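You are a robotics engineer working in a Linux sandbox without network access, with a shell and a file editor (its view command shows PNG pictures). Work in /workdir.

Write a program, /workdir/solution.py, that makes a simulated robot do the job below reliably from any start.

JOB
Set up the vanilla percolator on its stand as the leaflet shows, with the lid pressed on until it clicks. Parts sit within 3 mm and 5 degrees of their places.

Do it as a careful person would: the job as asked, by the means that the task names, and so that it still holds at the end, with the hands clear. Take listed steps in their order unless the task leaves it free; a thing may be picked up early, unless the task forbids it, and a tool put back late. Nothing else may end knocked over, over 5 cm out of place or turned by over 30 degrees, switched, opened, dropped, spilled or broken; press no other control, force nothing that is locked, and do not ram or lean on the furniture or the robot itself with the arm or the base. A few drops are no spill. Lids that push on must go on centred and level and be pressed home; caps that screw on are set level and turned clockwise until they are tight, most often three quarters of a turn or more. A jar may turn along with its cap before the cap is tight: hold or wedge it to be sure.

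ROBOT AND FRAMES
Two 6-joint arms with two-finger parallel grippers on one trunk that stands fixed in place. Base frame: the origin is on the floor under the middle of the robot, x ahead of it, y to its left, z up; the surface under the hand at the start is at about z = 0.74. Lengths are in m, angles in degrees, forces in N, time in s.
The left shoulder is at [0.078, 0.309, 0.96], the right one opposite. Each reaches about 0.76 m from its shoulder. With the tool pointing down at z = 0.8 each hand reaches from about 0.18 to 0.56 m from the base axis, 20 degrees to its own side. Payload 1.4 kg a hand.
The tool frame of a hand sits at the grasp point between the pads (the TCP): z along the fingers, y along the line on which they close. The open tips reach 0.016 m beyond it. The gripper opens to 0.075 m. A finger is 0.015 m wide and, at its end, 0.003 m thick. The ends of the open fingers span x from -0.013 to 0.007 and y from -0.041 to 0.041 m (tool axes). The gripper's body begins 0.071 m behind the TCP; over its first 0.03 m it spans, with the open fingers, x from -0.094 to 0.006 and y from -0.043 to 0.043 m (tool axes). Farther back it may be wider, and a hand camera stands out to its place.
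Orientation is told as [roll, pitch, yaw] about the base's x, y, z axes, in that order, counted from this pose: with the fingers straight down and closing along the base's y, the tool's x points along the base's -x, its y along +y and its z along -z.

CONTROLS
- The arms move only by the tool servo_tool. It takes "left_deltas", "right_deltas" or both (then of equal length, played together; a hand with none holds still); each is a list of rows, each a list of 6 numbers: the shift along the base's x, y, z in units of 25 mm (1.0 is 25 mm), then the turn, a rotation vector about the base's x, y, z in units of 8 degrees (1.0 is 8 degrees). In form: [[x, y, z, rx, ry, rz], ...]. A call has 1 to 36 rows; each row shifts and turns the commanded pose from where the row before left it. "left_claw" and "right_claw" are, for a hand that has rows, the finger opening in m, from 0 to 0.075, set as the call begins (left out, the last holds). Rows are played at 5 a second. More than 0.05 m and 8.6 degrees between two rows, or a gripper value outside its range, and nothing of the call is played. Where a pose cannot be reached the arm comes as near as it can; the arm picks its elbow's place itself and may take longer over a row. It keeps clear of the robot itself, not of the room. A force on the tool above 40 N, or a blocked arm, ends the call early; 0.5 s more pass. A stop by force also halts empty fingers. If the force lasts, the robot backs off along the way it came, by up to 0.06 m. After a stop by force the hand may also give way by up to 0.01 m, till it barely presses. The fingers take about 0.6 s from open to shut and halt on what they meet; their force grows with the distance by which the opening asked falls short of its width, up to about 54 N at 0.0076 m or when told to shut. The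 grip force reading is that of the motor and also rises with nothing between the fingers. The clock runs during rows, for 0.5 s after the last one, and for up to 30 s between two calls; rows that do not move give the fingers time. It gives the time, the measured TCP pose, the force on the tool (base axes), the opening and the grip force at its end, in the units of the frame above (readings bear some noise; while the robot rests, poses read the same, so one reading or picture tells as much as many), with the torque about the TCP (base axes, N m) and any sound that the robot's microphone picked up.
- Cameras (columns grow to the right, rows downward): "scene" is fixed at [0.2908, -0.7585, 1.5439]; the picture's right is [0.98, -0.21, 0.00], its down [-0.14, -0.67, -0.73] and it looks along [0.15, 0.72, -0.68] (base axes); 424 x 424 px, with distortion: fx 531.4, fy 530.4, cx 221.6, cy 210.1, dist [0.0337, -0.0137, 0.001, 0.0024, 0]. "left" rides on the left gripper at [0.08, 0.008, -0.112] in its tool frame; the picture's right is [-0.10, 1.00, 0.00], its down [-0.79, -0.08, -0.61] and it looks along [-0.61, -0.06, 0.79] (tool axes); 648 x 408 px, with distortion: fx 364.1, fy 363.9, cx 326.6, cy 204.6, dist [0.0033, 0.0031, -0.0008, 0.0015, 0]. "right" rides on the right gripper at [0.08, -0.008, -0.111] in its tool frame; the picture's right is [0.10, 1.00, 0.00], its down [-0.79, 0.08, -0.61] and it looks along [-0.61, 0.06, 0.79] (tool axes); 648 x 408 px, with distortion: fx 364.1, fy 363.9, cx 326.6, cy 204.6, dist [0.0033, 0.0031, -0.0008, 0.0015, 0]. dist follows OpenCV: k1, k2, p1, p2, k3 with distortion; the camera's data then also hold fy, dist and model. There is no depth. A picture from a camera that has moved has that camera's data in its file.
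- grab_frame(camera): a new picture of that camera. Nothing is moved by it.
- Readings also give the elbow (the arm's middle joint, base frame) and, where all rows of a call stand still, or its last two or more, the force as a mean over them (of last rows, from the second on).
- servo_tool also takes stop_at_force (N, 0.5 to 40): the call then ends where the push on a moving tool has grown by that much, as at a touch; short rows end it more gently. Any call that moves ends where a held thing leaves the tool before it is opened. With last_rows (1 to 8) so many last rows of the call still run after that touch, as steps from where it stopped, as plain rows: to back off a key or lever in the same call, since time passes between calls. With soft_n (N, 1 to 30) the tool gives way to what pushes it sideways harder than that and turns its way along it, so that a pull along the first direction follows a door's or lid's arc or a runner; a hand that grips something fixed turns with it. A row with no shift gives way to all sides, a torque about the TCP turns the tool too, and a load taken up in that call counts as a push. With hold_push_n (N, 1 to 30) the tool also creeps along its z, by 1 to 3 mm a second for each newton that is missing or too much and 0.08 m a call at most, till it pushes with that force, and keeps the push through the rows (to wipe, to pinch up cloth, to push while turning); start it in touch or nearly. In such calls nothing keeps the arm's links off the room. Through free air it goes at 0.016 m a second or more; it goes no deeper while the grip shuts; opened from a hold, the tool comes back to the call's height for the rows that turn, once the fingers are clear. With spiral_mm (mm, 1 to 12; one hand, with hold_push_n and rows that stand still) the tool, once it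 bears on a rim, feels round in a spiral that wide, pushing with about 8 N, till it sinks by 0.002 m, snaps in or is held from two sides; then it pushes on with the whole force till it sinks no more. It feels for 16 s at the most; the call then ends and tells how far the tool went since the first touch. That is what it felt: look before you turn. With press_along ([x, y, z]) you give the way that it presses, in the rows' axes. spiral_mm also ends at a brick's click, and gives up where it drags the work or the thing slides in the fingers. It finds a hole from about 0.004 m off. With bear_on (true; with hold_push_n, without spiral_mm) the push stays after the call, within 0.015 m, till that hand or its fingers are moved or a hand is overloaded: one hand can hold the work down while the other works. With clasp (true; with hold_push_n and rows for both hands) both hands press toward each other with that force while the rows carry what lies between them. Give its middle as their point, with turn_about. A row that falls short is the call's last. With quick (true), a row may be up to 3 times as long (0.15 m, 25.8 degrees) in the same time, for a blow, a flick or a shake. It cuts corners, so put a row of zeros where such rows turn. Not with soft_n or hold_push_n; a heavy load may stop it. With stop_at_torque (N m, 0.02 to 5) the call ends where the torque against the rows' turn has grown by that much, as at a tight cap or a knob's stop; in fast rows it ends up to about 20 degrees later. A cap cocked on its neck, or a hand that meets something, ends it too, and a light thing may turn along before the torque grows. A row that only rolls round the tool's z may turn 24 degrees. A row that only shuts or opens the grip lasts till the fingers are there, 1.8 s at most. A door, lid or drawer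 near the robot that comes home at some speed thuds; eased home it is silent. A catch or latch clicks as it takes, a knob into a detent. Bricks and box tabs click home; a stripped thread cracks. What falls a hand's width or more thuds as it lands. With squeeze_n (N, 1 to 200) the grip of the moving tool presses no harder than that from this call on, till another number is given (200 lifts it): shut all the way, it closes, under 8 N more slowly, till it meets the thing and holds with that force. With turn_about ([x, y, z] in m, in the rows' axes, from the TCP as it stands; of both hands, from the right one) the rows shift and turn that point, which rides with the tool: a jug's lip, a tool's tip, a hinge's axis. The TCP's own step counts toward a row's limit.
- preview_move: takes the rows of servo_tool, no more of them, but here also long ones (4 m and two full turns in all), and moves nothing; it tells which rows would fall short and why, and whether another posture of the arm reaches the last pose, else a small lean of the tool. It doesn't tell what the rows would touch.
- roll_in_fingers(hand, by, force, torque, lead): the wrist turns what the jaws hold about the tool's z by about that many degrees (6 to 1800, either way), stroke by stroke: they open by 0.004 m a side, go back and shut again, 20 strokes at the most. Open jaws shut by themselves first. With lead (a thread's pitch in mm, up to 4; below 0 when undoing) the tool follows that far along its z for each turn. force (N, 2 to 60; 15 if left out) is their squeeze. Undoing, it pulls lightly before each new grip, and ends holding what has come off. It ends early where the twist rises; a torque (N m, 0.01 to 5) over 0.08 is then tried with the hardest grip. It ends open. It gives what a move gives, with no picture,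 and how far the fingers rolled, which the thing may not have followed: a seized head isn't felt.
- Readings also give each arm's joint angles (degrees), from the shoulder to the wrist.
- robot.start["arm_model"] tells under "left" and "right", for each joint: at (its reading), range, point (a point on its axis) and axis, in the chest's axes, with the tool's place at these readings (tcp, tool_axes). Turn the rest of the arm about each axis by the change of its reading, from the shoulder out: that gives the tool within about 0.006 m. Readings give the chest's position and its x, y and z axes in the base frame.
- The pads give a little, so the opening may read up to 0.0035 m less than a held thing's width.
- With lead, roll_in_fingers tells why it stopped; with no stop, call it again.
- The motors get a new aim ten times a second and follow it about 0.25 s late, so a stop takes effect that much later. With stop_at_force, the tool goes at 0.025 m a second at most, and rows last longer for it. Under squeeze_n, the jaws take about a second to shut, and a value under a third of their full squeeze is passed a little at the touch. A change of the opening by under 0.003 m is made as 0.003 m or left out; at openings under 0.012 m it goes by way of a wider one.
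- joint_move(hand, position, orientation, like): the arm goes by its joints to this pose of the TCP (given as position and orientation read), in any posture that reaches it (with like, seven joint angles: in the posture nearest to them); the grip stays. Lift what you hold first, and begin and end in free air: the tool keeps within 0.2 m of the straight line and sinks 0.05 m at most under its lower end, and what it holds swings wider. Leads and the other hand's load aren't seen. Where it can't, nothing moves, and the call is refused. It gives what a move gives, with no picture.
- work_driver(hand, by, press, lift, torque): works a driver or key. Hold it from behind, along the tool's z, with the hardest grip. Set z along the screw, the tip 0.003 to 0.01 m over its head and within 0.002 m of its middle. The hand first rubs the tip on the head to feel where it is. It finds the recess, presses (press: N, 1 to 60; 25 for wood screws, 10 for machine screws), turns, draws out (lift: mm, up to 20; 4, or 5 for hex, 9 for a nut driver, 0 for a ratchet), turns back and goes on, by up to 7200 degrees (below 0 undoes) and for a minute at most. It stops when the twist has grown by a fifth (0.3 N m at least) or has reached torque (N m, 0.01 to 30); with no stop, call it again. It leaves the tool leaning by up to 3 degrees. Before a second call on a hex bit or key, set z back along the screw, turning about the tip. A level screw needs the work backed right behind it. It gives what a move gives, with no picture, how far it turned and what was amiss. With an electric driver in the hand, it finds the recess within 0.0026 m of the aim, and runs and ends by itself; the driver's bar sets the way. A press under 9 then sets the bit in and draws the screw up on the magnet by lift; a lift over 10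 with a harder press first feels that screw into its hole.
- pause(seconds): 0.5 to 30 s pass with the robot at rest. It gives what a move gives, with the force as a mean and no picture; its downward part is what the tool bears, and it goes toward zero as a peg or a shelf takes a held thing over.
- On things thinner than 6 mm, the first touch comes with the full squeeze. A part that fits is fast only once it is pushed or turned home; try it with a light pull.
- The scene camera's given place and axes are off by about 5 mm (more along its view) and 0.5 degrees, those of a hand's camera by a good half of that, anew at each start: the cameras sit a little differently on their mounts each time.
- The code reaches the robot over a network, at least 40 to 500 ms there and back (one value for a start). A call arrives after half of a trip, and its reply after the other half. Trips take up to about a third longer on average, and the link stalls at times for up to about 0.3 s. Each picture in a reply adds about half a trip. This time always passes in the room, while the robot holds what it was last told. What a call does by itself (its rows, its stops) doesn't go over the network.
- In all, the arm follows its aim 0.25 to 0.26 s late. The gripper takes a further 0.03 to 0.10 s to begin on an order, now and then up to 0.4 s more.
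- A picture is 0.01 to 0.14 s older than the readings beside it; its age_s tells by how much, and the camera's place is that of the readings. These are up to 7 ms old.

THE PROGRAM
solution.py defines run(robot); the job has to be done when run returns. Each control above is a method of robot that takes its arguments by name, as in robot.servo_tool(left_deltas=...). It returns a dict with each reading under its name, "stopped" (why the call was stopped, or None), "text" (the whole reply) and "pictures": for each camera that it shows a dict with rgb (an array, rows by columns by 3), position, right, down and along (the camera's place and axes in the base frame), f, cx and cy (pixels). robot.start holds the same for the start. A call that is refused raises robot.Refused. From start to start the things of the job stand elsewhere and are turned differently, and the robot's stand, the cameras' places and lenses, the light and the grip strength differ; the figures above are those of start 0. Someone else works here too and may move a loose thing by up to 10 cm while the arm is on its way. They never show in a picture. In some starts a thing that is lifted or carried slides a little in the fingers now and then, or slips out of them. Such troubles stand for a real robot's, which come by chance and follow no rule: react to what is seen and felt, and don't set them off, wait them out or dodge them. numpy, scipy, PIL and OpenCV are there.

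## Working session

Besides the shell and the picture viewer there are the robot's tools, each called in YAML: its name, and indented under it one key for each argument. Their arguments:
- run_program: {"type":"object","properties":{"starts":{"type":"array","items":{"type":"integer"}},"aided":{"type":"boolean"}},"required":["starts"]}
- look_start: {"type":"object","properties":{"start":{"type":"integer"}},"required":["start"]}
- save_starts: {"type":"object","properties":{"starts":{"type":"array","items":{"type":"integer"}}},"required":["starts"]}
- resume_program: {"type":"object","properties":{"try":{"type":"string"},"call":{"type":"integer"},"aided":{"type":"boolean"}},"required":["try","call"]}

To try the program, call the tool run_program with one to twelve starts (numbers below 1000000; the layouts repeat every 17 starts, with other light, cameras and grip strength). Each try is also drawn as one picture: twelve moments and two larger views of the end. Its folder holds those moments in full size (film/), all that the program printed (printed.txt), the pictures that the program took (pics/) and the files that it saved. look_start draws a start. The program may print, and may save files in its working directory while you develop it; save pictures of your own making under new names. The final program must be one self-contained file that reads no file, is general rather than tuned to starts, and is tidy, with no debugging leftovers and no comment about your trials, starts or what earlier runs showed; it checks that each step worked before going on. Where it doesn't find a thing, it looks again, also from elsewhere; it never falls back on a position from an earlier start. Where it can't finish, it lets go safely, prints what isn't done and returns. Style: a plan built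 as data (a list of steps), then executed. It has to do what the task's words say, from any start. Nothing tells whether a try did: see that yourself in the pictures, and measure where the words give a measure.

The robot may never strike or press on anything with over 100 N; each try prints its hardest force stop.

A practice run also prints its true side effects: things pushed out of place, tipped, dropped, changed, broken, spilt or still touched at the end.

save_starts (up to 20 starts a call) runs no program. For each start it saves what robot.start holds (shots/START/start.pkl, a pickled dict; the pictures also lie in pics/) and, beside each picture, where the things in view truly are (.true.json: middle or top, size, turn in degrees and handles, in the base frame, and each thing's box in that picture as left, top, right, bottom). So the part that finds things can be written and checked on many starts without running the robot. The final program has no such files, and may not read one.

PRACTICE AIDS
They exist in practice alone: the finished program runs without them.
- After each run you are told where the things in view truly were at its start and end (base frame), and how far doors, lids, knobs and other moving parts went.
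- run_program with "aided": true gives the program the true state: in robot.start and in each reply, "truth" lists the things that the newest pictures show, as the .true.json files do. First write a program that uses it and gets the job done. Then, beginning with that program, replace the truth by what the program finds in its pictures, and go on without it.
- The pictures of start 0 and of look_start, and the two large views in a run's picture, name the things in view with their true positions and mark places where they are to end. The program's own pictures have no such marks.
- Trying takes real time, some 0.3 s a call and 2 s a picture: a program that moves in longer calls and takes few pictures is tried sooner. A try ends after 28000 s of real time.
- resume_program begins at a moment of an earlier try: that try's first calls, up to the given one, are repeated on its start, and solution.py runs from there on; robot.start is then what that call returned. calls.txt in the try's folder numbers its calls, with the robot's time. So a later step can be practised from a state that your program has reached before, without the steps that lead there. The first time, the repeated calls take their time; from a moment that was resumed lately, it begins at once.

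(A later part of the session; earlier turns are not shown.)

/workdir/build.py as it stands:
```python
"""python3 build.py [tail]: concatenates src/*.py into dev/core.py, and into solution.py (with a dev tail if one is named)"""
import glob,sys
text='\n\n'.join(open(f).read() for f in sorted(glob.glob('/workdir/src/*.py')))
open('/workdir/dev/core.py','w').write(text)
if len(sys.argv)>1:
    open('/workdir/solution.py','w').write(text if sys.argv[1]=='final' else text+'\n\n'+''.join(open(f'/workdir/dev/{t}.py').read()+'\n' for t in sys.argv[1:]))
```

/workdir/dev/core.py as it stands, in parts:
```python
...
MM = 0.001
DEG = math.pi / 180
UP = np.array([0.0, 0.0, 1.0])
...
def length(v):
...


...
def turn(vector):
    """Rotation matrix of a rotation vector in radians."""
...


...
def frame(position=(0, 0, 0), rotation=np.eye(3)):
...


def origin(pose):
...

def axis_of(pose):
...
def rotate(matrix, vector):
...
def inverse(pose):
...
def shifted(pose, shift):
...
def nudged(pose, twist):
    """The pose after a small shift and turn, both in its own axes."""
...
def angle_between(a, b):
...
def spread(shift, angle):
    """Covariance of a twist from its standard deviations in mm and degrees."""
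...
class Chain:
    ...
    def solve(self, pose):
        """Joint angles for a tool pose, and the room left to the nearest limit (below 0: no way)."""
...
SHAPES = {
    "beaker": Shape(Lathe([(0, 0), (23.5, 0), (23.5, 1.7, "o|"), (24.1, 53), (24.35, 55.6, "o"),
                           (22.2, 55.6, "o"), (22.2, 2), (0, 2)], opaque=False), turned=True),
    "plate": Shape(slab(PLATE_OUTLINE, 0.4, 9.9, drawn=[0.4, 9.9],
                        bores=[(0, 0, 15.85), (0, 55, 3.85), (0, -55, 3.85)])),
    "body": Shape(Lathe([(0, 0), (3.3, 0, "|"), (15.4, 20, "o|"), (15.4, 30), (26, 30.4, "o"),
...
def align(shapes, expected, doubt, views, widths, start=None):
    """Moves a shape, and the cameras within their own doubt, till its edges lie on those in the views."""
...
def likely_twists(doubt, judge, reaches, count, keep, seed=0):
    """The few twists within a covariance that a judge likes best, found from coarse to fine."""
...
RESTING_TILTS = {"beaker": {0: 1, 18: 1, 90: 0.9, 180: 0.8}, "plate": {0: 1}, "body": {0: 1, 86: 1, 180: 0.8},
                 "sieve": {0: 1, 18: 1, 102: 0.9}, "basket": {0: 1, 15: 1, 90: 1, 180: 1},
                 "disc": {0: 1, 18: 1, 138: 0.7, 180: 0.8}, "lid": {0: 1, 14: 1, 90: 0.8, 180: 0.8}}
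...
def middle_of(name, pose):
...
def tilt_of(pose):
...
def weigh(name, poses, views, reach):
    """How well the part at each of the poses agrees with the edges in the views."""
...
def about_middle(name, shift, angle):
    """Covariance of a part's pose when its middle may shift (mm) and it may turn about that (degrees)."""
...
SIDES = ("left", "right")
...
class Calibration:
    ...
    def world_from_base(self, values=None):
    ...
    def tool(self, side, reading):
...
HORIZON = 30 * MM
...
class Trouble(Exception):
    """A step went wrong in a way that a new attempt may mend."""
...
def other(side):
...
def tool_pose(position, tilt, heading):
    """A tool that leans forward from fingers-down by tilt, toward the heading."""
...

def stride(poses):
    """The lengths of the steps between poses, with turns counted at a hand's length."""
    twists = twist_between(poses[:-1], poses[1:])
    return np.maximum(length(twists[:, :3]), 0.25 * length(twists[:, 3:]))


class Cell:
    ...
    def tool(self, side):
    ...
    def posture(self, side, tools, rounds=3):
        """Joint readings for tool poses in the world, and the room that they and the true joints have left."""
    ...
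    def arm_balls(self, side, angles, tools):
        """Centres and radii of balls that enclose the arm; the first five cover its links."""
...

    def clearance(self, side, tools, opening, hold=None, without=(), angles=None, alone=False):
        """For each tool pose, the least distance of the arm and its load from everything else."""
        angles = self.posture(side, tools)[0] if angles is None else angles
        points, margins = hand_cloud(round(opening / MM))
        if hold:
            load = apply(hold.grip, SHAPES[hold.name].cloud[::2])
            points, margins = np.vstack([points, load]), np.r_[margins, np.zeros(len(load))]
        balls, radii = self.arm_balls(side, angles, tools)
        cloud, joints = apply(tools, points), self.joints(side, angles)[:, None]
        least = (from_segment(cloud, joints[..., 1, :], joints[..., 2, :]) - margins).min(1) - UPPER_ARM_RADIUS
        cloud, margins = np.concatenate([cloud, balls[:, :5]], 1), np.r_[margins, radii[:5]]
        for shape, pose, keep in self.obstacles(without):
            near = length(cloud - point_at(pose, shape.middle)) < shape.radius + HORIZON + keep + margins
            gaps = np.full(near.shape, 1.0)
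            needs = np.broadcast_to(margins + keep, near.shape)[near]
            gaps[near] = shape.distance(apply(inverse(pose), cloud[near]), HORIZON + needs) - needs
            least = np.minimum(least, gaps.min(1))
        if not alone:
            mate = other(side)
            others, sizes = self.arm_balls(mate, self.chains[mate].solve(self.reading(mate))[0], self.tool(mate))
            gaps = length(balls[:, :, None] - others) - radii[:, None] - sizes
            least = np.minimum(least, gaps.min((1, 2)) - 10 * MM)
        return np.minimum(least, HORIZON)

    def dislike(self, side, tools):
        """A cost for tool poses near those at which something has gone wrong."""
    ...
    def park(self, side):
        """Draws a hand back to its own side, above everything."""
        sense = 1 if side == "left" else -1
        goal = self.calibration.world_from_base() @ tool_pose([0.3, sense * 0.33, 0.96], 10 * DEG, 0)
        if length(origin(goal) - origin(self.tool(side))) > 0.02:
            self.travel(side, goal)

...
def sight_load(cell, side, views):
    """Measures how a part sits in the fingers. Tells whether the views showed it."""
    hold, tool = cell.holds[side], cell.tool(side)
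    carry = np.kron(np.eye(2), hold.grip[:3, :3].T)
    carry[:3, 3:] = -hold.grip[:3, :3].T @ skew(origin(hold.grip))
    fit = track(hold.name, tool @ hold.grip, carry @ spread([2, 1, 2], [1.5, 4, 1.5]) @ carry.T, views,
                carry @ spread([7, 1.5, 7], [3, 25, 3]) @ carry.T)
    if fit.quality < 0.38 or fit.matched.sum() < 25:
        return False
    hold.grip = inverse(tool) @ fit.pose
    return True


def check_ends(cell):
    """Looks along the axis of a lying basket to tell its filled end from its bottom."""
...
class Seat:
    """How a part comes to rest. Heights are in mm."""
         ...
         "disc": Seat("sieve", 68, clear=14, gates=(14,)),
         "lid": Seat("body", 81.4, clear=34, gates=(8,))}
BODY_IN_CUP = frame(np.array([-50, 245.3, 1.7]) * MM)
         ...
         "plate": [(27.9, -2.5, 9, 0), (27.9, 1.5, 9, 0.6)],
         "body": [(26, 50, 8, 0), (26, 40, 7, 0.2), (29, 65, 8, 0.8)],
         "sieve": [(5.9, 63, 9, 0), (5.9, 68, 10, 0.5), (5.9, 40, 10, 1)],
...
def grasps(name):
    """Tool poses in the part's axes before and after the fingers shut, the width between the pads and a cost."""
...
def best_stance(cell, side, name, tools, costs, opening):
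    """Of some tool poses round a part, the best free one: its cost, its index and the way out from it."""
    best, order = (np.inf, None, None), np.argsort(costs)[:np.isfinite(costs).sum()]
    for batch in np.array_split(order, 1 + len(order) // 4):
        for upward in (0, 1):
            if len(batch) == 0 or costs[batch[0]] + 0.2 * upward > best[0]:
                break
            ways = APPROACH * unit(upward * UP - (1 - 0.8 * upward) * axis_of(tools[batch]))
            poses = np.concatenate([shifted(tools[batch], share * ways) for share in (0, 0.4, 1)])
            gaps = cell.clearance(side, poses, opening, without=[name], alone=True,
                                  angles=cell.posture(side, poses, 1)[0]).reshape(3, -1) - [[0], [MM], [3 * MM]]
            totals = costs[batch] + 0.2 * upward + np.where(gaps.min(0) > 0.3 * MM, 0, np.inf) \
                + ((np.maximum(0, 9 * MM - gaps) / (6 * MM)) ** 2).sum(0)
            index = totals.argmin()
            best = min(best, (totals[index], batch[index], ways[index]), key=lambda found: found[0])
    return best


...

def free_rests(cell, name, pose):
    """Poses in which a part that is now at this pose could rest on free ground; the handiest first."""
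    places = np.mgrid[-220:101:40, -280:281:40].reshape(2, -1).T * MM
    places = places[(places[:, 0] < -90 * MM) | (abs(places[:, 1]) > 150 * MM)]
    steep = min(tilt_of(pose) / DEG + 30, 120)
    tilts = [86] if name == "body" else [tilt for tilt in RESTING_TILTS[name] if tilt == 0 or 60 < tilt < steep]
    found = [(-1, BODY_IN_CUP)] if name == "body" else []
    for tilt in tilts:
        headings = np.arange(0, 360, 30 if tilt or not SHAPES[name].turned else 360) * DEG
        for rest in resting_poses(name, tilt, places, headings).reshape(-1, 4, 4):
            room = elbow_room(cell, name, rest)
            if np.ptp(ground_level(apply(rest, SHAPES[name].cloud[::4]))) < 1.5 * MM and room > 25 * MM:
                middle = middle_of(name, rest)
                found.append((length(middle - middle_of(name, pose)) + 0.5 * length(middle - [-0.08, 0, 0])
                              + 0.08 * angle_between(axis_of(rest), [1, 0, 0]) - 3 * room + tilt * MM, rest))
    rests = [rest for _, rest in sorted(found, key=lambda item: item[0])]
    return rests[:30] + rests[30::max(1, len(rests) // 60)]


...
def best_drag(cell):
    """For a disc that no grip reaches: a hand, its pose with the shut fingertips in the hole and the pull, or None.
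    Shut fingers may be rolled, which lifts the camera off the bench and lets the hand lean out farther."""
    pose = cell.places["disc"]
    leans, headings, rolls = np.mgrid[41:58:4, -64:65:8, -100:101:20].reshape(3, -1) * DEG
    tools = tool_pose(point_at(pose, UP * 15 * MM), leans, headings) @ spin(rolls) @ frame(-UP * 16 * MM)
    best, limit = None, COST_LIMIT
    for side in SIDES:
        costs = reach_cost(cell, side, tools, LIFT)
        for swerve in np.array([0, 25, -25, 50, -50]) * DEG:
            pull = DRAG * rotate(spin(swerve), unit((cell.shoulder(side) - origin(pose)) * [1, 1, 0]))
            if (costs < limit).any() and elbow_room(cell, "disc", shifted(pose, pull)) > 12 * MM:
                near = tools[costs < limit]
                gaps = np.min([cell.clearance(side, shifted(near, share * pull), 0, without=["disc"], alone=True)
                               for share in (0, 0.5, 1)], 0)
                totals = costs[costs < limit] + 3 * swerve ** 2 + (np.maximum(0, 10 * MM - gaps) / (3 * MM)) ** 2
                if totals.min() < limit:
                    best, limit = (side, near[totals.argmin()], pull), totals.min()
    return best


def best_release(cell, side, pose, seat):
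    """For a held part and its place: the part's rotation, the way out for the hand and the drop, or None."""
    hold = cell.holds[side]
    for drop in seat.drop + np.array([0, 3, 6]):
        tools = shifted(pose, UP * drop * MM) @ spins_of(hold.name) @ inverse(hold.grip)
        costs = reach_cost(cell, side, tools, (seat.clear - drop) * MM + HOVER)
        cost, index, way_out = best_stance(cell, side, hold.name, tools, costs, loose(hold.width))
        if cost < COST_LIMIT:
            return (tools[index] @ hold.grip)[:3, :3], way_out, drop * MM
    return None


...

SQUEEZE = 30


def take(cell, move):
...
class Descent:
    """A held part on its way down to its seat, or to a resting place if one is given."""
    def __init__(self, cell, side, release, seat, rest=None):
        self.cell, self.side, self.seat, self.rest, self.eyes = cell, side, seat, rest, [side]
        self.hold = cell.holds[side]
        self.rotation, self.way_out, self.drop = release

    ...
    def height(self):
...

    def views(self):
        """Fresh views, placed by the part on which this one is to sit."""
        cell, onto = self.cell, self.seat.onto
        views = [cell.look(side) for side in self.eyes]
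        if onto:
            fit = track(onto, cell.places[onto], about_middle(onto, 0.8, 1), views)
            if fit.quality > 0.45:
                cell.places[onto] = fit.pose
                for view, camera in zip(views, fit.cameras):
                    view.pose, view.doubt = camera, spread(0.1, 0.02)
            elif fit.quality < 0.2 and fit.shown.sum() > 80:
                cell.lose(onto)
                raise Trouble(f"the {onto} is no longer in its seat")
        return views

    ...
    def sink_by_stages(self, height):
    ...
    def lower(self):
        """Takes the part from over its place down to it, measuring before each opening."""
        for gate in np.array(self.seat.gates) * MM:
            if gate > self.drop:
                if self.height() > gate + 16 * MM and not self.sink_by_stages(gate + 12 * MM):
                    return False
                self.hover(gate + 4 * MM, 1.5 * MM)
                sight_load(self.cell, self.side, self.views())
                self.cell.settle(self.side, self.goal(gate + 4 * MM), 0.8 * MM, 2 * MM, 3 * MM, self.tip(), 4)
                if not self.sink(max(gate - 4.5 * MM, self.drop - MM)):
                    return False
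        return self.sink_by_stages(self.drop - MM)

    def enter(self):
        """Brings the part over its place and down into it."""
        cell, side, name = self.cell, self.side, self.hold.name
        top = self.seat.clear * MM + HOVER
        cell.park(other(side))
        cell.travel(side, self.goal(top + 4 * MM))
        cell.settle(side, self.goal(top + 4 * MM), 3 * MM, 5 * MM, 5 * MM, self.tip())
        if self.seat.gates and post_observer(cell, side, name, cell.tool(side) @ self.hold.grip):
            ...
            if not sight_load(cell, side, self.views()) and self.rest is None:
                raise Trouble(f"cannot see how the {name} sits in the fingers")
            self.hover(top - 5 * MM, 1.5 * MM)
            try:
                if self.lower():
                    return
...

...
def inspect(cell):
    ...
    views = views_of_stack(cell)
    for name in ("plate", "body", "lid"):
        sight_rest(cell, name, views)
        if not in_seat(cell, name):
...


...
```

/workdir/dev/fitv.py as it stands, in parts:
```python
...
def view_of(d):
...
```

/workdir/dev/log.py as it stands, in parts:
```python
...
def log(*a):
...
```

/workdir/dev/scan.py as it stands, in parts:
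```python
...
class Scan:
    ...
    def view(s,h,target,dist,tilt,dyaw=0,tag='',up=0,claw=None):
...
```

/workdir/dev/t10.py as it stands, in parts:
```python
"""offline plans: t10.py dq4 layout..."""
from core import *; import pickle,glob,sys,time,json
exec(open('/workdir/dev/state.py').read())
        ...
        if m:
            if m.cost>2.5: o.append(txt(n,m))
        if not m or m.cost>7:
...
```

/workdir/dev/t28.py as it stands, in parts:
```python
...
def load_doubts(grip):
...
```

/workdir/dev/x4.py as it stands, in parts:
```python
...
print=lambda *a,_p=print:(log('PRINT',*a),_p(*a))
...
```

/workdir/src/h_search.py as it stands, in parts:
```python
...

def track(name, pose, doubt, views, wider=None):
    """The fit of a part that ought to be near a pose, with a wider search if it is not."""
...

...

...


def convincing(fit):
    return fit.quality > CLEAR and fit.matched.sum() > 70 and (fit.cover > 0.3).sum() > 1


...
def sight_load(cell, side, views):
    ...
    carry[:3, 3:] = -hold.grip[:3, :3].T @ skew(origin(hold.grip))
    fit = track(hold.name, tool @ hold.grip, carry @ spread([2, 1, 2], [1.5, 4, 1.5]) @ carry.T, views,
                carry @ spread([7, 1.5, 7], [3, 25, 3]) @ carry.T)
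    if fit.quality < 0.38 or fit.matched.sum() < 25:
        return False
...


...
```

View /tmp/fit.png

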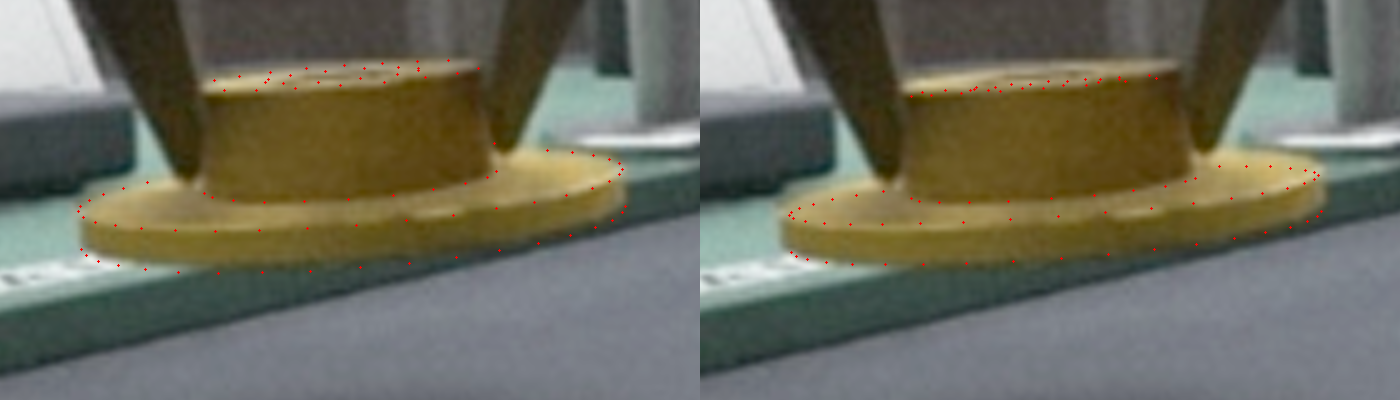

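```bash
cd /workdir; sed -n 1,199p src/f2_find.py
```

```text
# ---------------------------------------------------------------- finding the parts

# The ways in which a part can rest: the tilt of its axis, and how readily that is believed.
RESTING_TILTS = {"beaker": {0: 1, 18: 1, 90: 0.9, 180: 0.8}, "plate": {0: 1}, "body": {0: 1, 86: 1, 180: 0.8},
                 "sieve": {0: 1, 18: 1, 102: 0.9}, "basket": {0: 1, 15: 1, 90: 1, 180: 1},
                 "disc": {0: 1, 18: 1, 138: 0.7, 180: 0.8}, "lid": {0: 1, 14: 1, 90: 0.8, 180: 0.8}}
WORK_AREA = np.array([(-290, -450), (178, 470)]) * MM
GRID = 8 * MM


def warmth(rgb):
    red, green, blue = np.moveaxis(rgb, -1, 0)
    return np.clip(((green - blue) / (green + blue + 10) - 0.09) / 0.09, 0, 1) * (red > 0.95 * green)


def coolness(rgb):
    return 1 - warmth(rgb)


def darkness(rgb):
    return np.clip((125 - rgb.max(-1)) / 30, 0, 1)


def whiteness(rgb):
    return np.clip((rgb.min(-1) - 120) / 40, 0, 1)


def steeliness(rgb):
    return coolness(rgb) * np.clip((rgb.max(-1) - 40) / 30, 0, 1)


# The colours of rings (radius, height) that lie just under the parts' surfaces.
PAINT = {"basket": [(warmth, [(21.8, 18), (21.8, 44), (11, 0.25), (14, 0.25), (17, 0.25)]),
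                    (coolness, [(11, 63.4), (14, 63.5), (16, 63.55)])],
         "disc": [(warmth, [(17, 3), (11.8, 7), (9.5, 11.9), (15, 0.2)])],
         "lid": [(darkness, [(29.2, 12), (29.2, 32), (20, 43.2), (5, 57.1), (14, 40.2)])],
         "plate": [(whiteness, [(21, 9.8)])],
         "body": [(steeliness, [(25.8, 45), (25.8, 65), (25.8, 85), (23.4, 80), (12, 32.8)])],
         "sieve": [(steeliness, [(15, 3.7), (15, 0.4)])],
         "beaker": [(steeliness, [(24.3, 50), (12, 2)])]}


def middle_of(name, pose):
    return point_at(pose, SHAPES[name].middle)


def tilt_of(pose):
    return angle_between(axis_of(pose), UP)


def ground_level(places):
    """The height of the table, the board, the stand's foot or the rails under places (x, y)."""
    outside = (abs(places[..., :2] - [20 * MM, 0]) - [140 * MM, 320 * MM]).max(-1)
    on_stand = (abs(places[..., :2]) < [50 * MM, 75 * MM]).all(-1)
    on_rails = (abs(places[..., :2] - [80 * MM, 200 * MM]) < 25 * MM).all(-1)
    return TABLE_LEVEL * np.clip(0.5 + outside / (30 * MM), 0, 1) + 16 * MM * on_stand + 7 * MM * on_rails


def resting_poses(name, tilt, places, headings):
    """Per heading, the poses of a part that rests at this tilt with its middle over the places."""
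    shape, poses = SHAPES[name], []
    for heading in headings:
        rotation = turn(UP * heading) @ turn([0, tilt * DEG, 0])
        height = -((shape.cloud - shape.middle) @ rotation.T)[:, 2].min()
        poses.append(frame(np.c_[places, ground_level(places) + height] - rotation @ shape.middle, rotation))
    return np.array(poses)


def weigh(name, poses, views, reach):
    """How well the part at each of the poses agrees with the edges in the views."""
    shape, total, count = SHAPES[name], np.zeros(len(poses)), np.full(len(poses), 0.7)
    sketches = np.array([shape.sketch(index) for index in range(-15, 16)]) if shape.turned else None
    for view in views:
        seen = inverse(view.pose) @ poses
        middles = point_at(seen, shape.middle)
        inside = (middles[:, 2] > 0.06) & (abs(view.project(middles) - view.size / 2) < view.size / 2 + 10).all(1)
        count += inside
        for batch in np.array_split(np.flatnonzero(inside), 1 + inside.sum() // 4000) if inside.any() else ():
            if shape.turned:
                eye = origin(inverse(seen[batch])) - shape.middle
                sketch = sketches[np.rint(np.arcsin(unit(eye)[:, 2]) / shape.SKETCH_STEP).astype(int) + 15]
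                total[batch] += view.evidence(seen[batch] @ spin(np.arctan2(eye[:, 1], eye[:, 0])),
                                              sketch[:, 0], sketch[:, 1], reach)
            else:
                total[batch] += view.evidence(seen[batch], *shape.sketch(15), reach)
    return 3 * total / count ** 0.8


def colour_match(name, pose, views):
    """The share of a part's visible surface that has the right colour."""
    matches = [[0.6]]
    for test, rings in PAINT[name]:
        points = np.vstack([circled(UP * height * MM, radius * MM)[0] for radius, height in rings])
        for view in views:
            shown = points[~SHAPES[name].hides(points, point_at(inverse(pose), origin(view.pose)))]
            shown = shown[view.in_sight(SHAPES[name], pose, view.pose, shown)]
            columns, rows = view.project(apply(inverse(view.pose) @ pose, shown)).round().astype(int).T
            matches.append(test(view.rgb[rows, columns].astype(float)))
    return np.concatenate(matches).mean()


def end_over_end(name, pose):
    return pose @ hinge(SHAPES[name].middle, [math.pi, 0, 0])


def about_middle(name, shift, angle):
    """Covariance of a part's pose when its middle may shift (mm) and it may turn about that (degrees)."""
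    shape, carry = SHAPES[name], np.eye(6)
    carry[:3, 3:] = skew(shape.middle)
    angle = np.broadcast_to(angle, 3) * [1, 1, 0 if shape.turned else 1]
    return carry @ spread(shift, angle) @ carry.T


def polish(name, poses, views, rounds, random):
    """Lets each of the poses climb to better agreement with the views."""
    shape, first = SHAPES[name], poses
    for reach, shift, angle in rounds:
        twists = random.normal(size=(len(poses), 60, 6)) * np.repeat([shift * MM, angle * DEG], 3)
        twists[:, 0] = 0
        trials = poses[:, None] @ shifted(hinge(shape.middle, twists[..., 3:]), twists[..., :3])
        merits = weigh(name, trials.reshape(-1, 4, 4), views, reach).reshape(trials.shape[:2])
        merits -= 0.15 * ((tilt_of(trials) - tilt_of(first)[:, None]) / (7 * DEG)) ** 2
        merits -= 0.15 * ((middle_of(name, trials) - middle_of(name, first)[:, None])[..., 2] / (7 * MM)) ** 2
        poses = trials[np.arange(len(poses)), merits.argmax(1)]
    return poses[np.argsort(-merits.max(1))]


def distinct(name, poses, count):
    chosen, middles = [], middle_of(name, poses)
    for index in range(len(poses)):
        alike = (length(middles[chosen] - middles[index]) < 14 * MM) \
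            & (angle_between(axis_of(poses[chosen]), axis_of(poses[index])) < 25 * DEG)
        if not alike.any():
            chosen.append(index)
            if len(chosen) == count:
                break
    return poses[chosen]


def busy_places(name, views, taken):
    """Places where the views show edges that may belong to the part."""
    places = np.mgrid[slice(*WORK_AREA[:, 0], GRID), slice(*WORK_AREA[:, 1], GRID)].reshape(2, -1).T
    points = np.c_[places, np.full(len(places), 22 * MM if SHAPES[name].radius > 30 * MM else 5 * MM)]
    busy, seen = np.zeros(len(places)), np.zeros(len(places))
    for view in views:
        local = apply(inverse(view.pose), points)
        pixels = view.project(local)
        inside = np.flatnonzero((local[:, 2] > 0.06) & ((pixels > 0) & (pixels < view.size - 1)).all(1))
        columns, rows = pixels[inside].astype(int).T
        free = view.open_area()[rows, columns] > 0
        colour = cv2.blur(PAINT[name][0][0](view.rgb[::2, ::2].astype(np.float32)), (15, 15))
        busy[inside] += free * (view.variety() * colour)[rows // 2, columns // 2]
        seen[inside] += free
    merit = busy / (seen + 0.3)
    for shape, pose in taken:
        merit[shape.distance(apply(inverse(pose), points), 10 * MM) < 6 * MM] = 0
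    order = np.argsort(-merit)[:1400]
    return places[order[merit[order] > 0.1 * merit.max()]]


def facing(name, pose, views):
    """The views that show a part at this pose, best first."""
    shape, ranks = SHAPES[name], []
    for index, view in enumerate(views):
        middle = point_at(inverse(view.pose), middle_of(name, pose))
        if middle[2] > 0.05 and (abs(view.project(middle) - view.size / 2) < view.size / 2 + 25).all():
            share = view.shows(apply(inverse(view.pose) @ pose, shape.cloud[::5])).mean()
            ranks += [(length(middle) / share, index)] if share > 0.2 else []
    return [views[index] for _, index in sorted(ranks)]


def rests(name, pose, taken):
    """Whether a part at this pose touches what is around it, and reaches into nothing."""
    cloud = apply(pose, SHAPES[name].cloud)
    gap = min(shape.distance(apply(inverse(place), cloud), 10 * MM).min() for shape, place in [(GROUND, WORLD), *taken])
    return -5 * MM < gap < (6 if SHAPES[name].turned else 11) * MM and middle_of(name, pose)[0] < WORK_AREA[1, 0]


def spot(name, views, taken):
    """The best fit of a part that rests anywhere in the views, or None."""
    places = busy_places(name, views, taken)
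    shape, random, best = SHAPES[name], np.random.default_rng(0), (0, None)
    for tilt, belief in RESTING_TILTS[name].items() if len(places) else ():
        count = 12 if not shape.turned else 1 if tilt in (0, 180) else 6 if tilt < 30 else 10 if tilt > 120 else 20
        headings = np.arange(count) * (2 if shape.turned else 1) * math.pi / count
        poses = resting_poses(name, tilt, places, headings).reshape(-1, 4, 4)
        poses = distinct(name, poses[np.argsort(-weigh(name, poses, views, 9))[:2000]], 24 if count > 10 else 12)
        poses = distinct(name, polish(name, poses, views, [(9, 3, 6), (6, 2, 4)], random), 8)
        poses = distinct(name, polish(name, poses, views, [(6, 1.5, 3), (3, 1, 2), (3, 0.7, 1.5)], random), 3)
        if name == "basket":
            poses = [max(pose, end_over_end(name, pose), key=lambda way: colour_match(name, way, views)) for pose in poses]
        for pose in poses:
            near = facing(name, pose, views)[:4]
            if near and colour_match(name, pose, near) > 0.5:
                fit = align(shape, pose, about_middle(name, 3, 6), near, [2.5, 2.5, 1.5, 1, 1])
                merit = belief * (fit.quality - 0.3) * fit.matched.sum() ** 0.5
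                if merit > best[0] and rests(name, fit.pose, taken):
                    best = merit, fit
    return best[1]
```

```bash
cd /workdir; python3 - <<'E'
def sub(p,a,b,n=1):
    s=open(p).read(); assert s.count(a)>=1,(p,a); open(p,'w').write(s.replace(a,b) if n==0 else s.replace(a,b,n))
p='src/h_search.py'
s=open(p).read(); i=s.index('def track('); j=s.index('def convincing')
s=s[:i]+'''def track(name, pose, doubt, views, wider=None, guesses=(), enough=0.55):
    """The fit of a part that ought to be near a pose. If that is poor, guesses and a wider search may beat it."""
    cameras = [view.pose for view in views]

    def judge(twists, reach):
        return weigh(name, nudged(pose, twists), views, reach)

    def rival(room, start, handicap):
        fit = align(SHAPES[name], pose, room, views, [4, 2.5, 2.5, 1.5, 1, 1], (start, cameras))
        return (fit.matched.sum() > 0.8 * first.matched.sum()) * fit.quality - handicap, fit

    first = align(SHAPES[name], pose, doubt, views, [4, 4, 2.5, 2.5, 1.5, 1, 1])
    fits = [(first.quality, first)] + [rival(4 * doubt, guess, 0.05) for guess in guesses]
    for room, needed in [(9 * doubt, enough)] + ([] if wider is None else [(wider, enough - 0.1)]):
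        if max(fit.quality for _, fit in fits) < needed:
            twists = likely_twists(room, judge, (20, 12, 9, 6, 3), 600, 3)
            fits += [rival(room, nudged(pose, twist), 0.1) for twist in twists]
    return max(fits, key=lambda found: found[0])[1]


'''+s[j:]
s=s.replace('''    fit = track(hold.name, tool @ hold.grip, carry @ spread([2, 1, 2], [1.5, 4, 1.5]) @ carry.T, views,
                carry @ spread([7, 1.5, 7], [3, 25, 3]) @ carry.T)
''','''    slides = shifted(tool @ hold.grip, np.outer([4, 8, 12], -UP) * MM)
    fit = track(hold.name, tool @ hold.grip, carry @ spread([2, 1, 2], [1.5, 4, 1.5]) @ carry.T, views,
                carry @ spread([7, 1.5, 7], [3, 25, 3]) @ carry.T, slides)
''')
open(p,'w').write(s)
E
python3 build.py; cd dev; export OMP_NUM_THREADS=1 OPENBLAS_NUM_THREADS=1; cat > t31.py <<'E'
import sys; exec(open('t28.py').read().split("rng=")[0]); import collections
rng=np.random.default_rng(int(sys.argv[1])); bad=collections.defaultdict(list); N=0
for run in sys.argv[2:]:
    errs={}
    for l in open(f'/workdir/runs/{run}/log.txt'):
        m=re.match(r'\s+#(\d+) sight_load .* tilt ([\d.]+) moved.*ERR \[(.*?)\] truetilt (\S+)',l)
        if m: errs[int(m[1])]=np.linalg.norm(np.array(m[3].split(),float))<2 and abs(float(m[2])-float(m[4]))<2
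    for n,who,name,pose,cams,views in fits(run):
        if who!='sight_load' or not errs.get(n): continue
        vs=[view_of(d) for d in views]; tool=cams[0]@views[0]['hand'][1]; grip=inverse(tool)@pose; N+=1
        for slide in (0,1):
            off=np.r_[rng.normal(size=3)*[1,.4,1]*MM,rng.normal(size=3)*[.7,1.5,.7]*DEG]
            if slide: off+=np.r_[rotate(inverse(tool),UP)*rng.uniform(4,10)*MM*[1,0,1],0,0,0]
            g=frame(off[:3],turn(off[3:]))@grip; d,w=load_doubts(g)
            f=track(name,tool@g,d,vs,w,shifted(tool@g, np.outer([4, 8, 12], -UP) * MM))
            e=length(middle_of(name,f.pose)-middle_of(name,pose))*1e3,angle_between(axis_of(f.pose),axis_of(pose))/DEG
            if e[0]>2.5 or e[1]>4: bad[slide].append('%s%d:%.0f/%.0f'%(name[:3],len(vs),*e))
print(N,dict(bad))
E
python3 t31.py 1 020_start69 020_start70 020_start71 020_start72 020_start73 020_start77 016_start52 016_start54 & python3 t31.py 2 020_start78 020_start81 020_start82 016_start56 016_start58 016_start61 016_start64; wait
```

```text
144 {1: ['pla1:10/2', 'sie2:3/1', 'bas1:3/3', 'sie1:3/4', 'bas1:3/1', 'lid1:1/5', 'pla2:5/1'], 0: ['bas1:3/3', 'sie1:3/3']}
173 {1: ['bas1:3/2', 'sie1:5/2', 'dis1:3/1', 'bea2:3/6']}
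```

```bash
cd /workdir; cat > dev/ed.py <<'E'
def sub(p,a,b):
    p='/workdir/src/'+p; s=open(p).read(); assert s.count(a)==1,(p,s.count(a),a); open(p,'w').write(s.replace(a,b))
E
cd dev; python3 - <<'E'
from ed import sub
# onto tracking anchored
sub('j_work.py','''        self.hold = cell.holds[side]
        self.rotation''','''        self.hold, self.support = cell.holds[side], cell.places.get(seat.onto)
        self.rotation''')
sub('j_work.py','''            fit = track(onto, cell.places[onto], about_middle(onto, 0.8, 1), views)
            if fit.quality > 0.45:''','''            fit = track(onto, self.support, about_middle(onto, [0.8, 0.8, 0.4], 1.2), views, enough=0.3)
            if fit.quality > 0.45 and fit.matched.sum() > 22:''')
# force guard, slack
sub('j_work.py','''                return True
            stir =''','''                return True
            if cell.reply[side + "_wrist_force"][2] > FIRM_TOUCH:
                break
            stir =''')
sub('j_work.py','SQUEEZE = 30\n','SQUEEZE = 30\nFIRM_TOUCH = 12\n')
sub('j_work.py','''        return self.sink_by_stages(self.drop - MM)
''','''        slack = min([8, *(gate / 2 for gate in self.seat.gates)]) * MM
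        return self.sink_by_stages(self.drop - MM) or self.height() < self.drop + slack
''')
sub('j_work.py','''                raise Trouble(f"cannot see how the {name} sits in the fingers")
''','''                raise Trouble(f"cannot see how the {name} sits in the fingers")
            if not self.feasible():
                raise Trouble(f"the {name} has turned in the fingers")
''')
sub('j_work.py','''    def views(self):
        """Fresh''','''    def feasible(self):
        """Whether the hand can still go all the way down, as the part now sits in it."""
        cell, tools = self.cell, self.goal(self.drop + 3 * MM)[None]
        angles, room = cell.posture(self.side, tools)
        return room[0] > 0 and cell.clearance(self.side, tools, self.hold.width, angles=angles, parked=True)[0] > -2 * MM

    def views(self):
        """Fresh''')
sub('j_work.py','''    hold = cell.holds[side]
    for rest in ([] if wish is None else [wish]) + free_rests(cell, hold.name, cell.tool(side) @ hold.grip):
        seat = Seat(clear=30, gates=(10,)) if hold.name == "body" and tilt_of(rest) < 45 * DEG else Seat()
        release = best_release(cell, side, rest, seat)
        if release:
            return Descent(cell, side, release, seat, rest).run()
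    raise Trouble(f"there is no place to set the {hold.name} down")
''','''    name = cell.holds[side].name
    pose = cell.tool(side) @ cell.holds[side].grip
    steady = ([] if wish is None else [wish]) + free_rests(cell, name, pose)
    for rests, drop in (steady, 0), (steady, 9), (free_rests(cell, name, pose, [tilt_of(pose) / DEG]), 0):
        for rest in rests:
            seat = Seat(clear=30, gates=(10,), drop=drop) if rest is BODY_IN_CUP else Seat(clear=drop, drop=drop)
            release = best_release(cell, side, rest, seat)
            if release:
                return Descent(cell, side, release, seat, rest).run()
    raise Trouble(f"there is no place to set the {name} down")
''')
sub('i_plan.py','''def free_rests(cell, name, pose):''','''def free_rests(cell, name, pose, tilts=None):''')
sub('i_plan.py','''    tilts = [86] if name == "body" else [tilt for tilt in RESTING_TILTS[name] if tilt == 0 or 60 < tilt < steep]
    found = [(-1, BODY_IN_CUP)] if name == "body" else []
    for tilt in tilts:
''','''    steady = [86] if name == "body" else [tilt for tilt in RESTING_TILTS[name] if tilt == 0 or 60 < tilt < steep]
    found = [(-1, BODY_IN_CUP)] if name == "body" else []
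    for tilt in tilts or steady:
''')
# parked mate
sub('g_cell.py','angles=None, alone=False):\n        """For each tool pose, the least distance of the arm and its load from everything else."""',
 'angles=None, parked=False):\n        """For each tool pose, the least distance of the arm and its load from the things and from the other arm,\n        as that stands or as it will when it is parked."""')
sub('g_cell.py','''        if not alone:
            mate = other(side)
            others, sizes = self.arm_balls(mate, self.chains[mate].solve(self.reading(mate))[0], self.tool(mate))
            gaps = length(balls[:, :, None] - others) - radii[:, None] - sizes
            least = np.minimum(least, gaps.min((1, 2)) - 10 * MM)
        return np.minimum(least, HORIZON)
''','''        mate = other(side)
        reading = PARKED[mate] if parked else self.reading(mate)
        tool = self.calibration.world_from_base() @ reading if parked else self.tool(mate)
        others, sizes = self.arm_balls(mate, self.chains[mate].solve(reading)[0], tool)
        gaps = length(balls[:, :, None] - others) - radii[:, None] - sizes
        return np.minimum(np.minimum(least, gaps.min((1, 2)) - 10 * MM), HORIZON)
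''')
sub('g_cell.py','''        sense = 1 if side == "left" else -1
        goal = self.calibration.world_from_base() @ tool_pose([0.3, sense * 0.33, 0.96], 10 * DEG, 0)
''','''        goal = self.calibration.world_from_base() @ PARKED[side]
''')
sub('g_cell.py','''def stride(poses):''','''PARKED = {side: tool_pose([0.3, y, 0.96], 10 * DEG, 0) for side, y in zip(SIDES, (0.33, -0.33))}


def stride(poses):''')
sub('i_plan.py','without=[name], alone=True','without=[name], parked=True')
sub('i_plan.py','without=["disc"], alone=True','without=["disc"], parked=True')
sub('i_plan.py','"body": [(26, 50, 8, 0), (26, 40, 7, 0.2), (29, 65, 8, 0.8)],','"body": [(26, 50, 8, 0), (26, 40, 7, 0.2)],')
sub('k_run.py','''    for name in ("plate", "body", "lid"):
        sight_rest''','''    for name in ("lid", "body", "plate"):
        sight_rest''')
sub('i_plan.py','"lid": Seat("body", 81.4,','"lid": Seat("body", 80.8,')
E
grep -n "BODY_IN_CUP\|move.goal\|\.goal\b" ../src/*.py | head; sed -i 's/alone=True/parked=True/' t2*.py; cd ..; python3 build.py; cd dev; python3 - <<'E'
from core import *
for n in ('body',):
    c,h,w,k=grasps(n); print([ '%.0f@%.0f'%(angle_between(axis_of(T),-UP)/DEG*np.sign(-T[2,0]),origin(T)[2]*1e3) for T in h])
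E
```

```text
../src/i_plan.py:21:BODY_IN_CUP = frame(np.array([-50, 245.3, 1.7]) * MM)
../src/i_plan.py:200:    found = [(-1, BODY_IN_CUP)] if name == "body" else []
../src/j_work.py:95:        cell, tools = self.cell, self.goal(self.drop + 3 * MM)[None]
../src/j_work.py:115:        self.cell.glide(self.side, self.goal(height), 4 * MM, 3)
../src/j_work.py:116:        self.cell.settle(self.side, self.goal(height), across, 1.5 * MM, 2.5 * MM, self.tip())
../src/j_work.py:120:        cell, side, goal = self.cell, self.side, self.goal(height)
../src/j_work.py:147:                self.cell.settle(self.side, self.goal(gate + 4 * MM), 0.8 * MM, 2 * MM, 3 * MM, self.tip(), 4)
../src/j_work.py:158:        cell.travel(side, self.goal(top + 4 * MM))
../src/j_work.py:159:        cell.settle(side, self.goal(top + 4 * MM), 3 * MM, 5 * MM, 5 * MM, self.tip())
../src/j_work.py:204:            seat = Seat(clear=30, gates=(10,), drop=drop) if rest is BODY_IN_CUP else Seat(clear=drop, drop=drop)
['-165@36', '-158@37', '-150@39', '-142@40', '-135@42', '-128@44', '-120@46', '-112@48', '-105@51', '-98@53', '-90@55', '-82@57', '-75@59', '-68@61', '-60@62', '-52@64', '-45@65', '-30@66', '82@57', '90@55', '98@53', '105@51', '112@48', '120@46', '128@44', '135@42', '142@40', '150@39', '158@37', '165@36', '173@35', '180@34', '-165@26', '-158@27', '-150@29', '-142@30', '-135@32', '-128@34', '-120@36', '-112@38', '-105@41', '-98@43', '-90@45', '-82@47', '-75@49', '-68@51', '-60@52', '-52@54', '-45@55', '-38@56', '-30@56', '-8@57', '0@56', '8@57', '38@56', '75@49', '82@47', '90@45', '98@43', '105@41', '112@38', '120@36', '128@34', '135@32', '142@30', '150@29', '158@27', '165@26', '173@25', '180@24']
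```

```bash
cd /workdir/dev; export OMP_NUM_THREADS=1 OPENBLAS_NUM_THREADS=1; python3 - <<'E'
from ed import sub
sub('j_work.py','''            seat = Seat(clear=30, gates=(10,), drop=drop) if rest is BODY_IN_CUP else Seat(clear=drop, drop=drop)
''','''            in_cup = name == "body" and length(origin(rest) - origin(BODY_IN_CUP)) < MM
            seat = Seat(clear=30, gates=(10,), drop=drop) if in_cup else Seat(clear=drop, drop=drop)
''')
E
cd ..; python3 build.py; cd dev; sed -i "s/if m.cost>2.5: o.append/if m.cost>2.5 or n in os.environ.get('SHOW',''): o.append/; s/import pickle,glob,sys,time,json/import pickle,glob,sys,time,json,os/" t10.py; export SHOW=body; (python3 t10.py -3 0 1 2 3 4 5 6 7 8 9 10 11 12 13 14 15 16 > /tmp/a.txt &  python3 t10.py 3 0 1 2 3 4 5 6 7 8 9 10 11 12 13 14 15 16 > /tmp/b.txt; wait); cat /tmp/a.txt /tmp/b.txt | cut -c1-230
```

```text
0 bod l a38 h56 k0 c0.2 | dis l a45 h20 k0 c3.1 | press r 24 2s
1 bod l a75 h49 k0 c1.6 | RELAY dis r a38 h20 k0 c1.3 to [-180.   -0.   -2.] [ 0. -0.  1.] | press r 20 3s
2 bod l a38 h56 k0 c0.2 | bas r a-75 h59 k0 c6.0 | press l 28 3s
3 pla l a45 h12 k0 c2.6 | bod l a75 h49 k0 c2.2 | press r 20 2s
4 bod r a75 h49 k0 c2.1 | RELAY bas r a120 h46 k0 c1.9 to [ -60. -240.   22.] [1. 0. 0.] | RELAY dis r a45 h20 k0 c2.0 to [-20. 160.   6.] [0. 0. 1.] | press r 20 4s
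5 pla l a52 h15 k8 c2.8 | bod l a38 h56 k0 c0.2 | RELAY disc NONE | press l 36 2s
6 bod r a38 h56 k0 c0.2 | press r 20 3s
7 bod l a38 h56 k0 c0.2 | press r 24 2s
8 bod l a38 h56 k0 c0.2 | press r 24 2s
9 bod r a38 h56 k0 c0.2 | press r 20 2s
10 bod l a75 h49 k0 c1.7 | press r 20 2s
11 bod r a38 h56 k0 c0.2 | dis r a45 h20 k0 c2.6 | press r 20 2s
12 bod r a38 h56 k0 c0.2 | press r 20 3s
13 bod r a38 h56 k0 c0.2 | RELAY bas r a120 h46 k0 c2.0 to [ -60. -280.   22.] [1. 0. 0.] | press r 24 4s
14 RELAY pla l a52 h15 k8 c5.4 to [-180.   80.   -3.] [-0.  0.  1.] | RELAY bod l a38 h56 k0 c0.5 to [-50. 245.  46.] [0. 0. 1.] | bas r a82 h57 k0 c3.4 | dis r a52 h18 k0 c2.6 | press r 26 8s
15 bod r a38 h56 k0 c0.2 | press r 20 2s
16 pla l a45 h16 k0 c2.9 | bod l a38 h56 k0 c0.7 | dis l a52 h18 k0 c2.8 | press r 20 2s
0 bod l a38 h56 k0 c0.2 | press r 22 2s
1 bod l a75 h49 k0 c1.6 | RELAY dis r a30 h21 k0 c1.1 to [-180.    0.   -2.] [-0.  0.  1.] | press r 20 3s
2 bod l a38 h56 k0 c0.2 | bas r a-75 h59 k0 c5.8 | press l 24 4s
3 bod l a75 h49 k0 c2.2 | press r 20 2s
4 bod r a75 h49 k0 c1.9 | RELAY bas r a120 h46 k0 c1.9 to [ -60. -280.   22.] [1. 0. 0.] | press r 20 3s
5 bod l a38 h56 k0 c0.2 | RELAY dis l a52 h18 k0 c3.3 to [-180.    0.   -2.] [-0.  0.  1.] | press l 32 2s
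6 bod r a38 h56 k0 c0.2 | press r 20 3s
7 bod l a38 h56 k0 c0.2 | press r 22 2s
8 bod l a38 h56 k0 c0.2 | press r 22 2s
9 bod l a38 h56 k0 c0.2 | press r 20 2s
10 bod l a75 h49 k0 c1.7 | press r 20 3s
11 bod l a38 h56 k0 c0.2 | press r 20 2s
12 bod r a38 h56 k0 c0.2 | press r 20 3s
13 bod r a38 h56 k0 c0.2 | RELAY bas r a120 h46 k0 c2.0 to [ -60. -280.   22.] [1. 0. 0.] | press r 22 4s
14 pla l a52 h11 k0 c3.0 | RELAY bod l a38 h56 k0 c0.5 to [-50. 245.  46.] [0. 0. 1.] | bas r a82 h57 k0 c3.4 | press r 22 3s
15 bod l a38 h56 k0 c0.2 | press r 20 2s
16 pla l a45 h16 k0 c2.9 | bod l a38 h56 k0 c0.2 | press r 20 3s
```

```bash
cd /workdir && ls && wc -l src/*.py
```

```text
build.py
dev
pics
runs
shots
solution.py
src
start0
tab.py
   141 src/a_geom.py
    58 src/b_chain.py
   181 src/c_shapes.py
    98 src/d_models.py
   241 src/e_vision.py
   199 src/f2_find.py
   154 src/f_calib.py
   375 src/g_cell.py
   180 src/h_search.py
   258 src/i_plan.py
   273 src/j_work.py
   167 src/k_run.py
  2325 total
```

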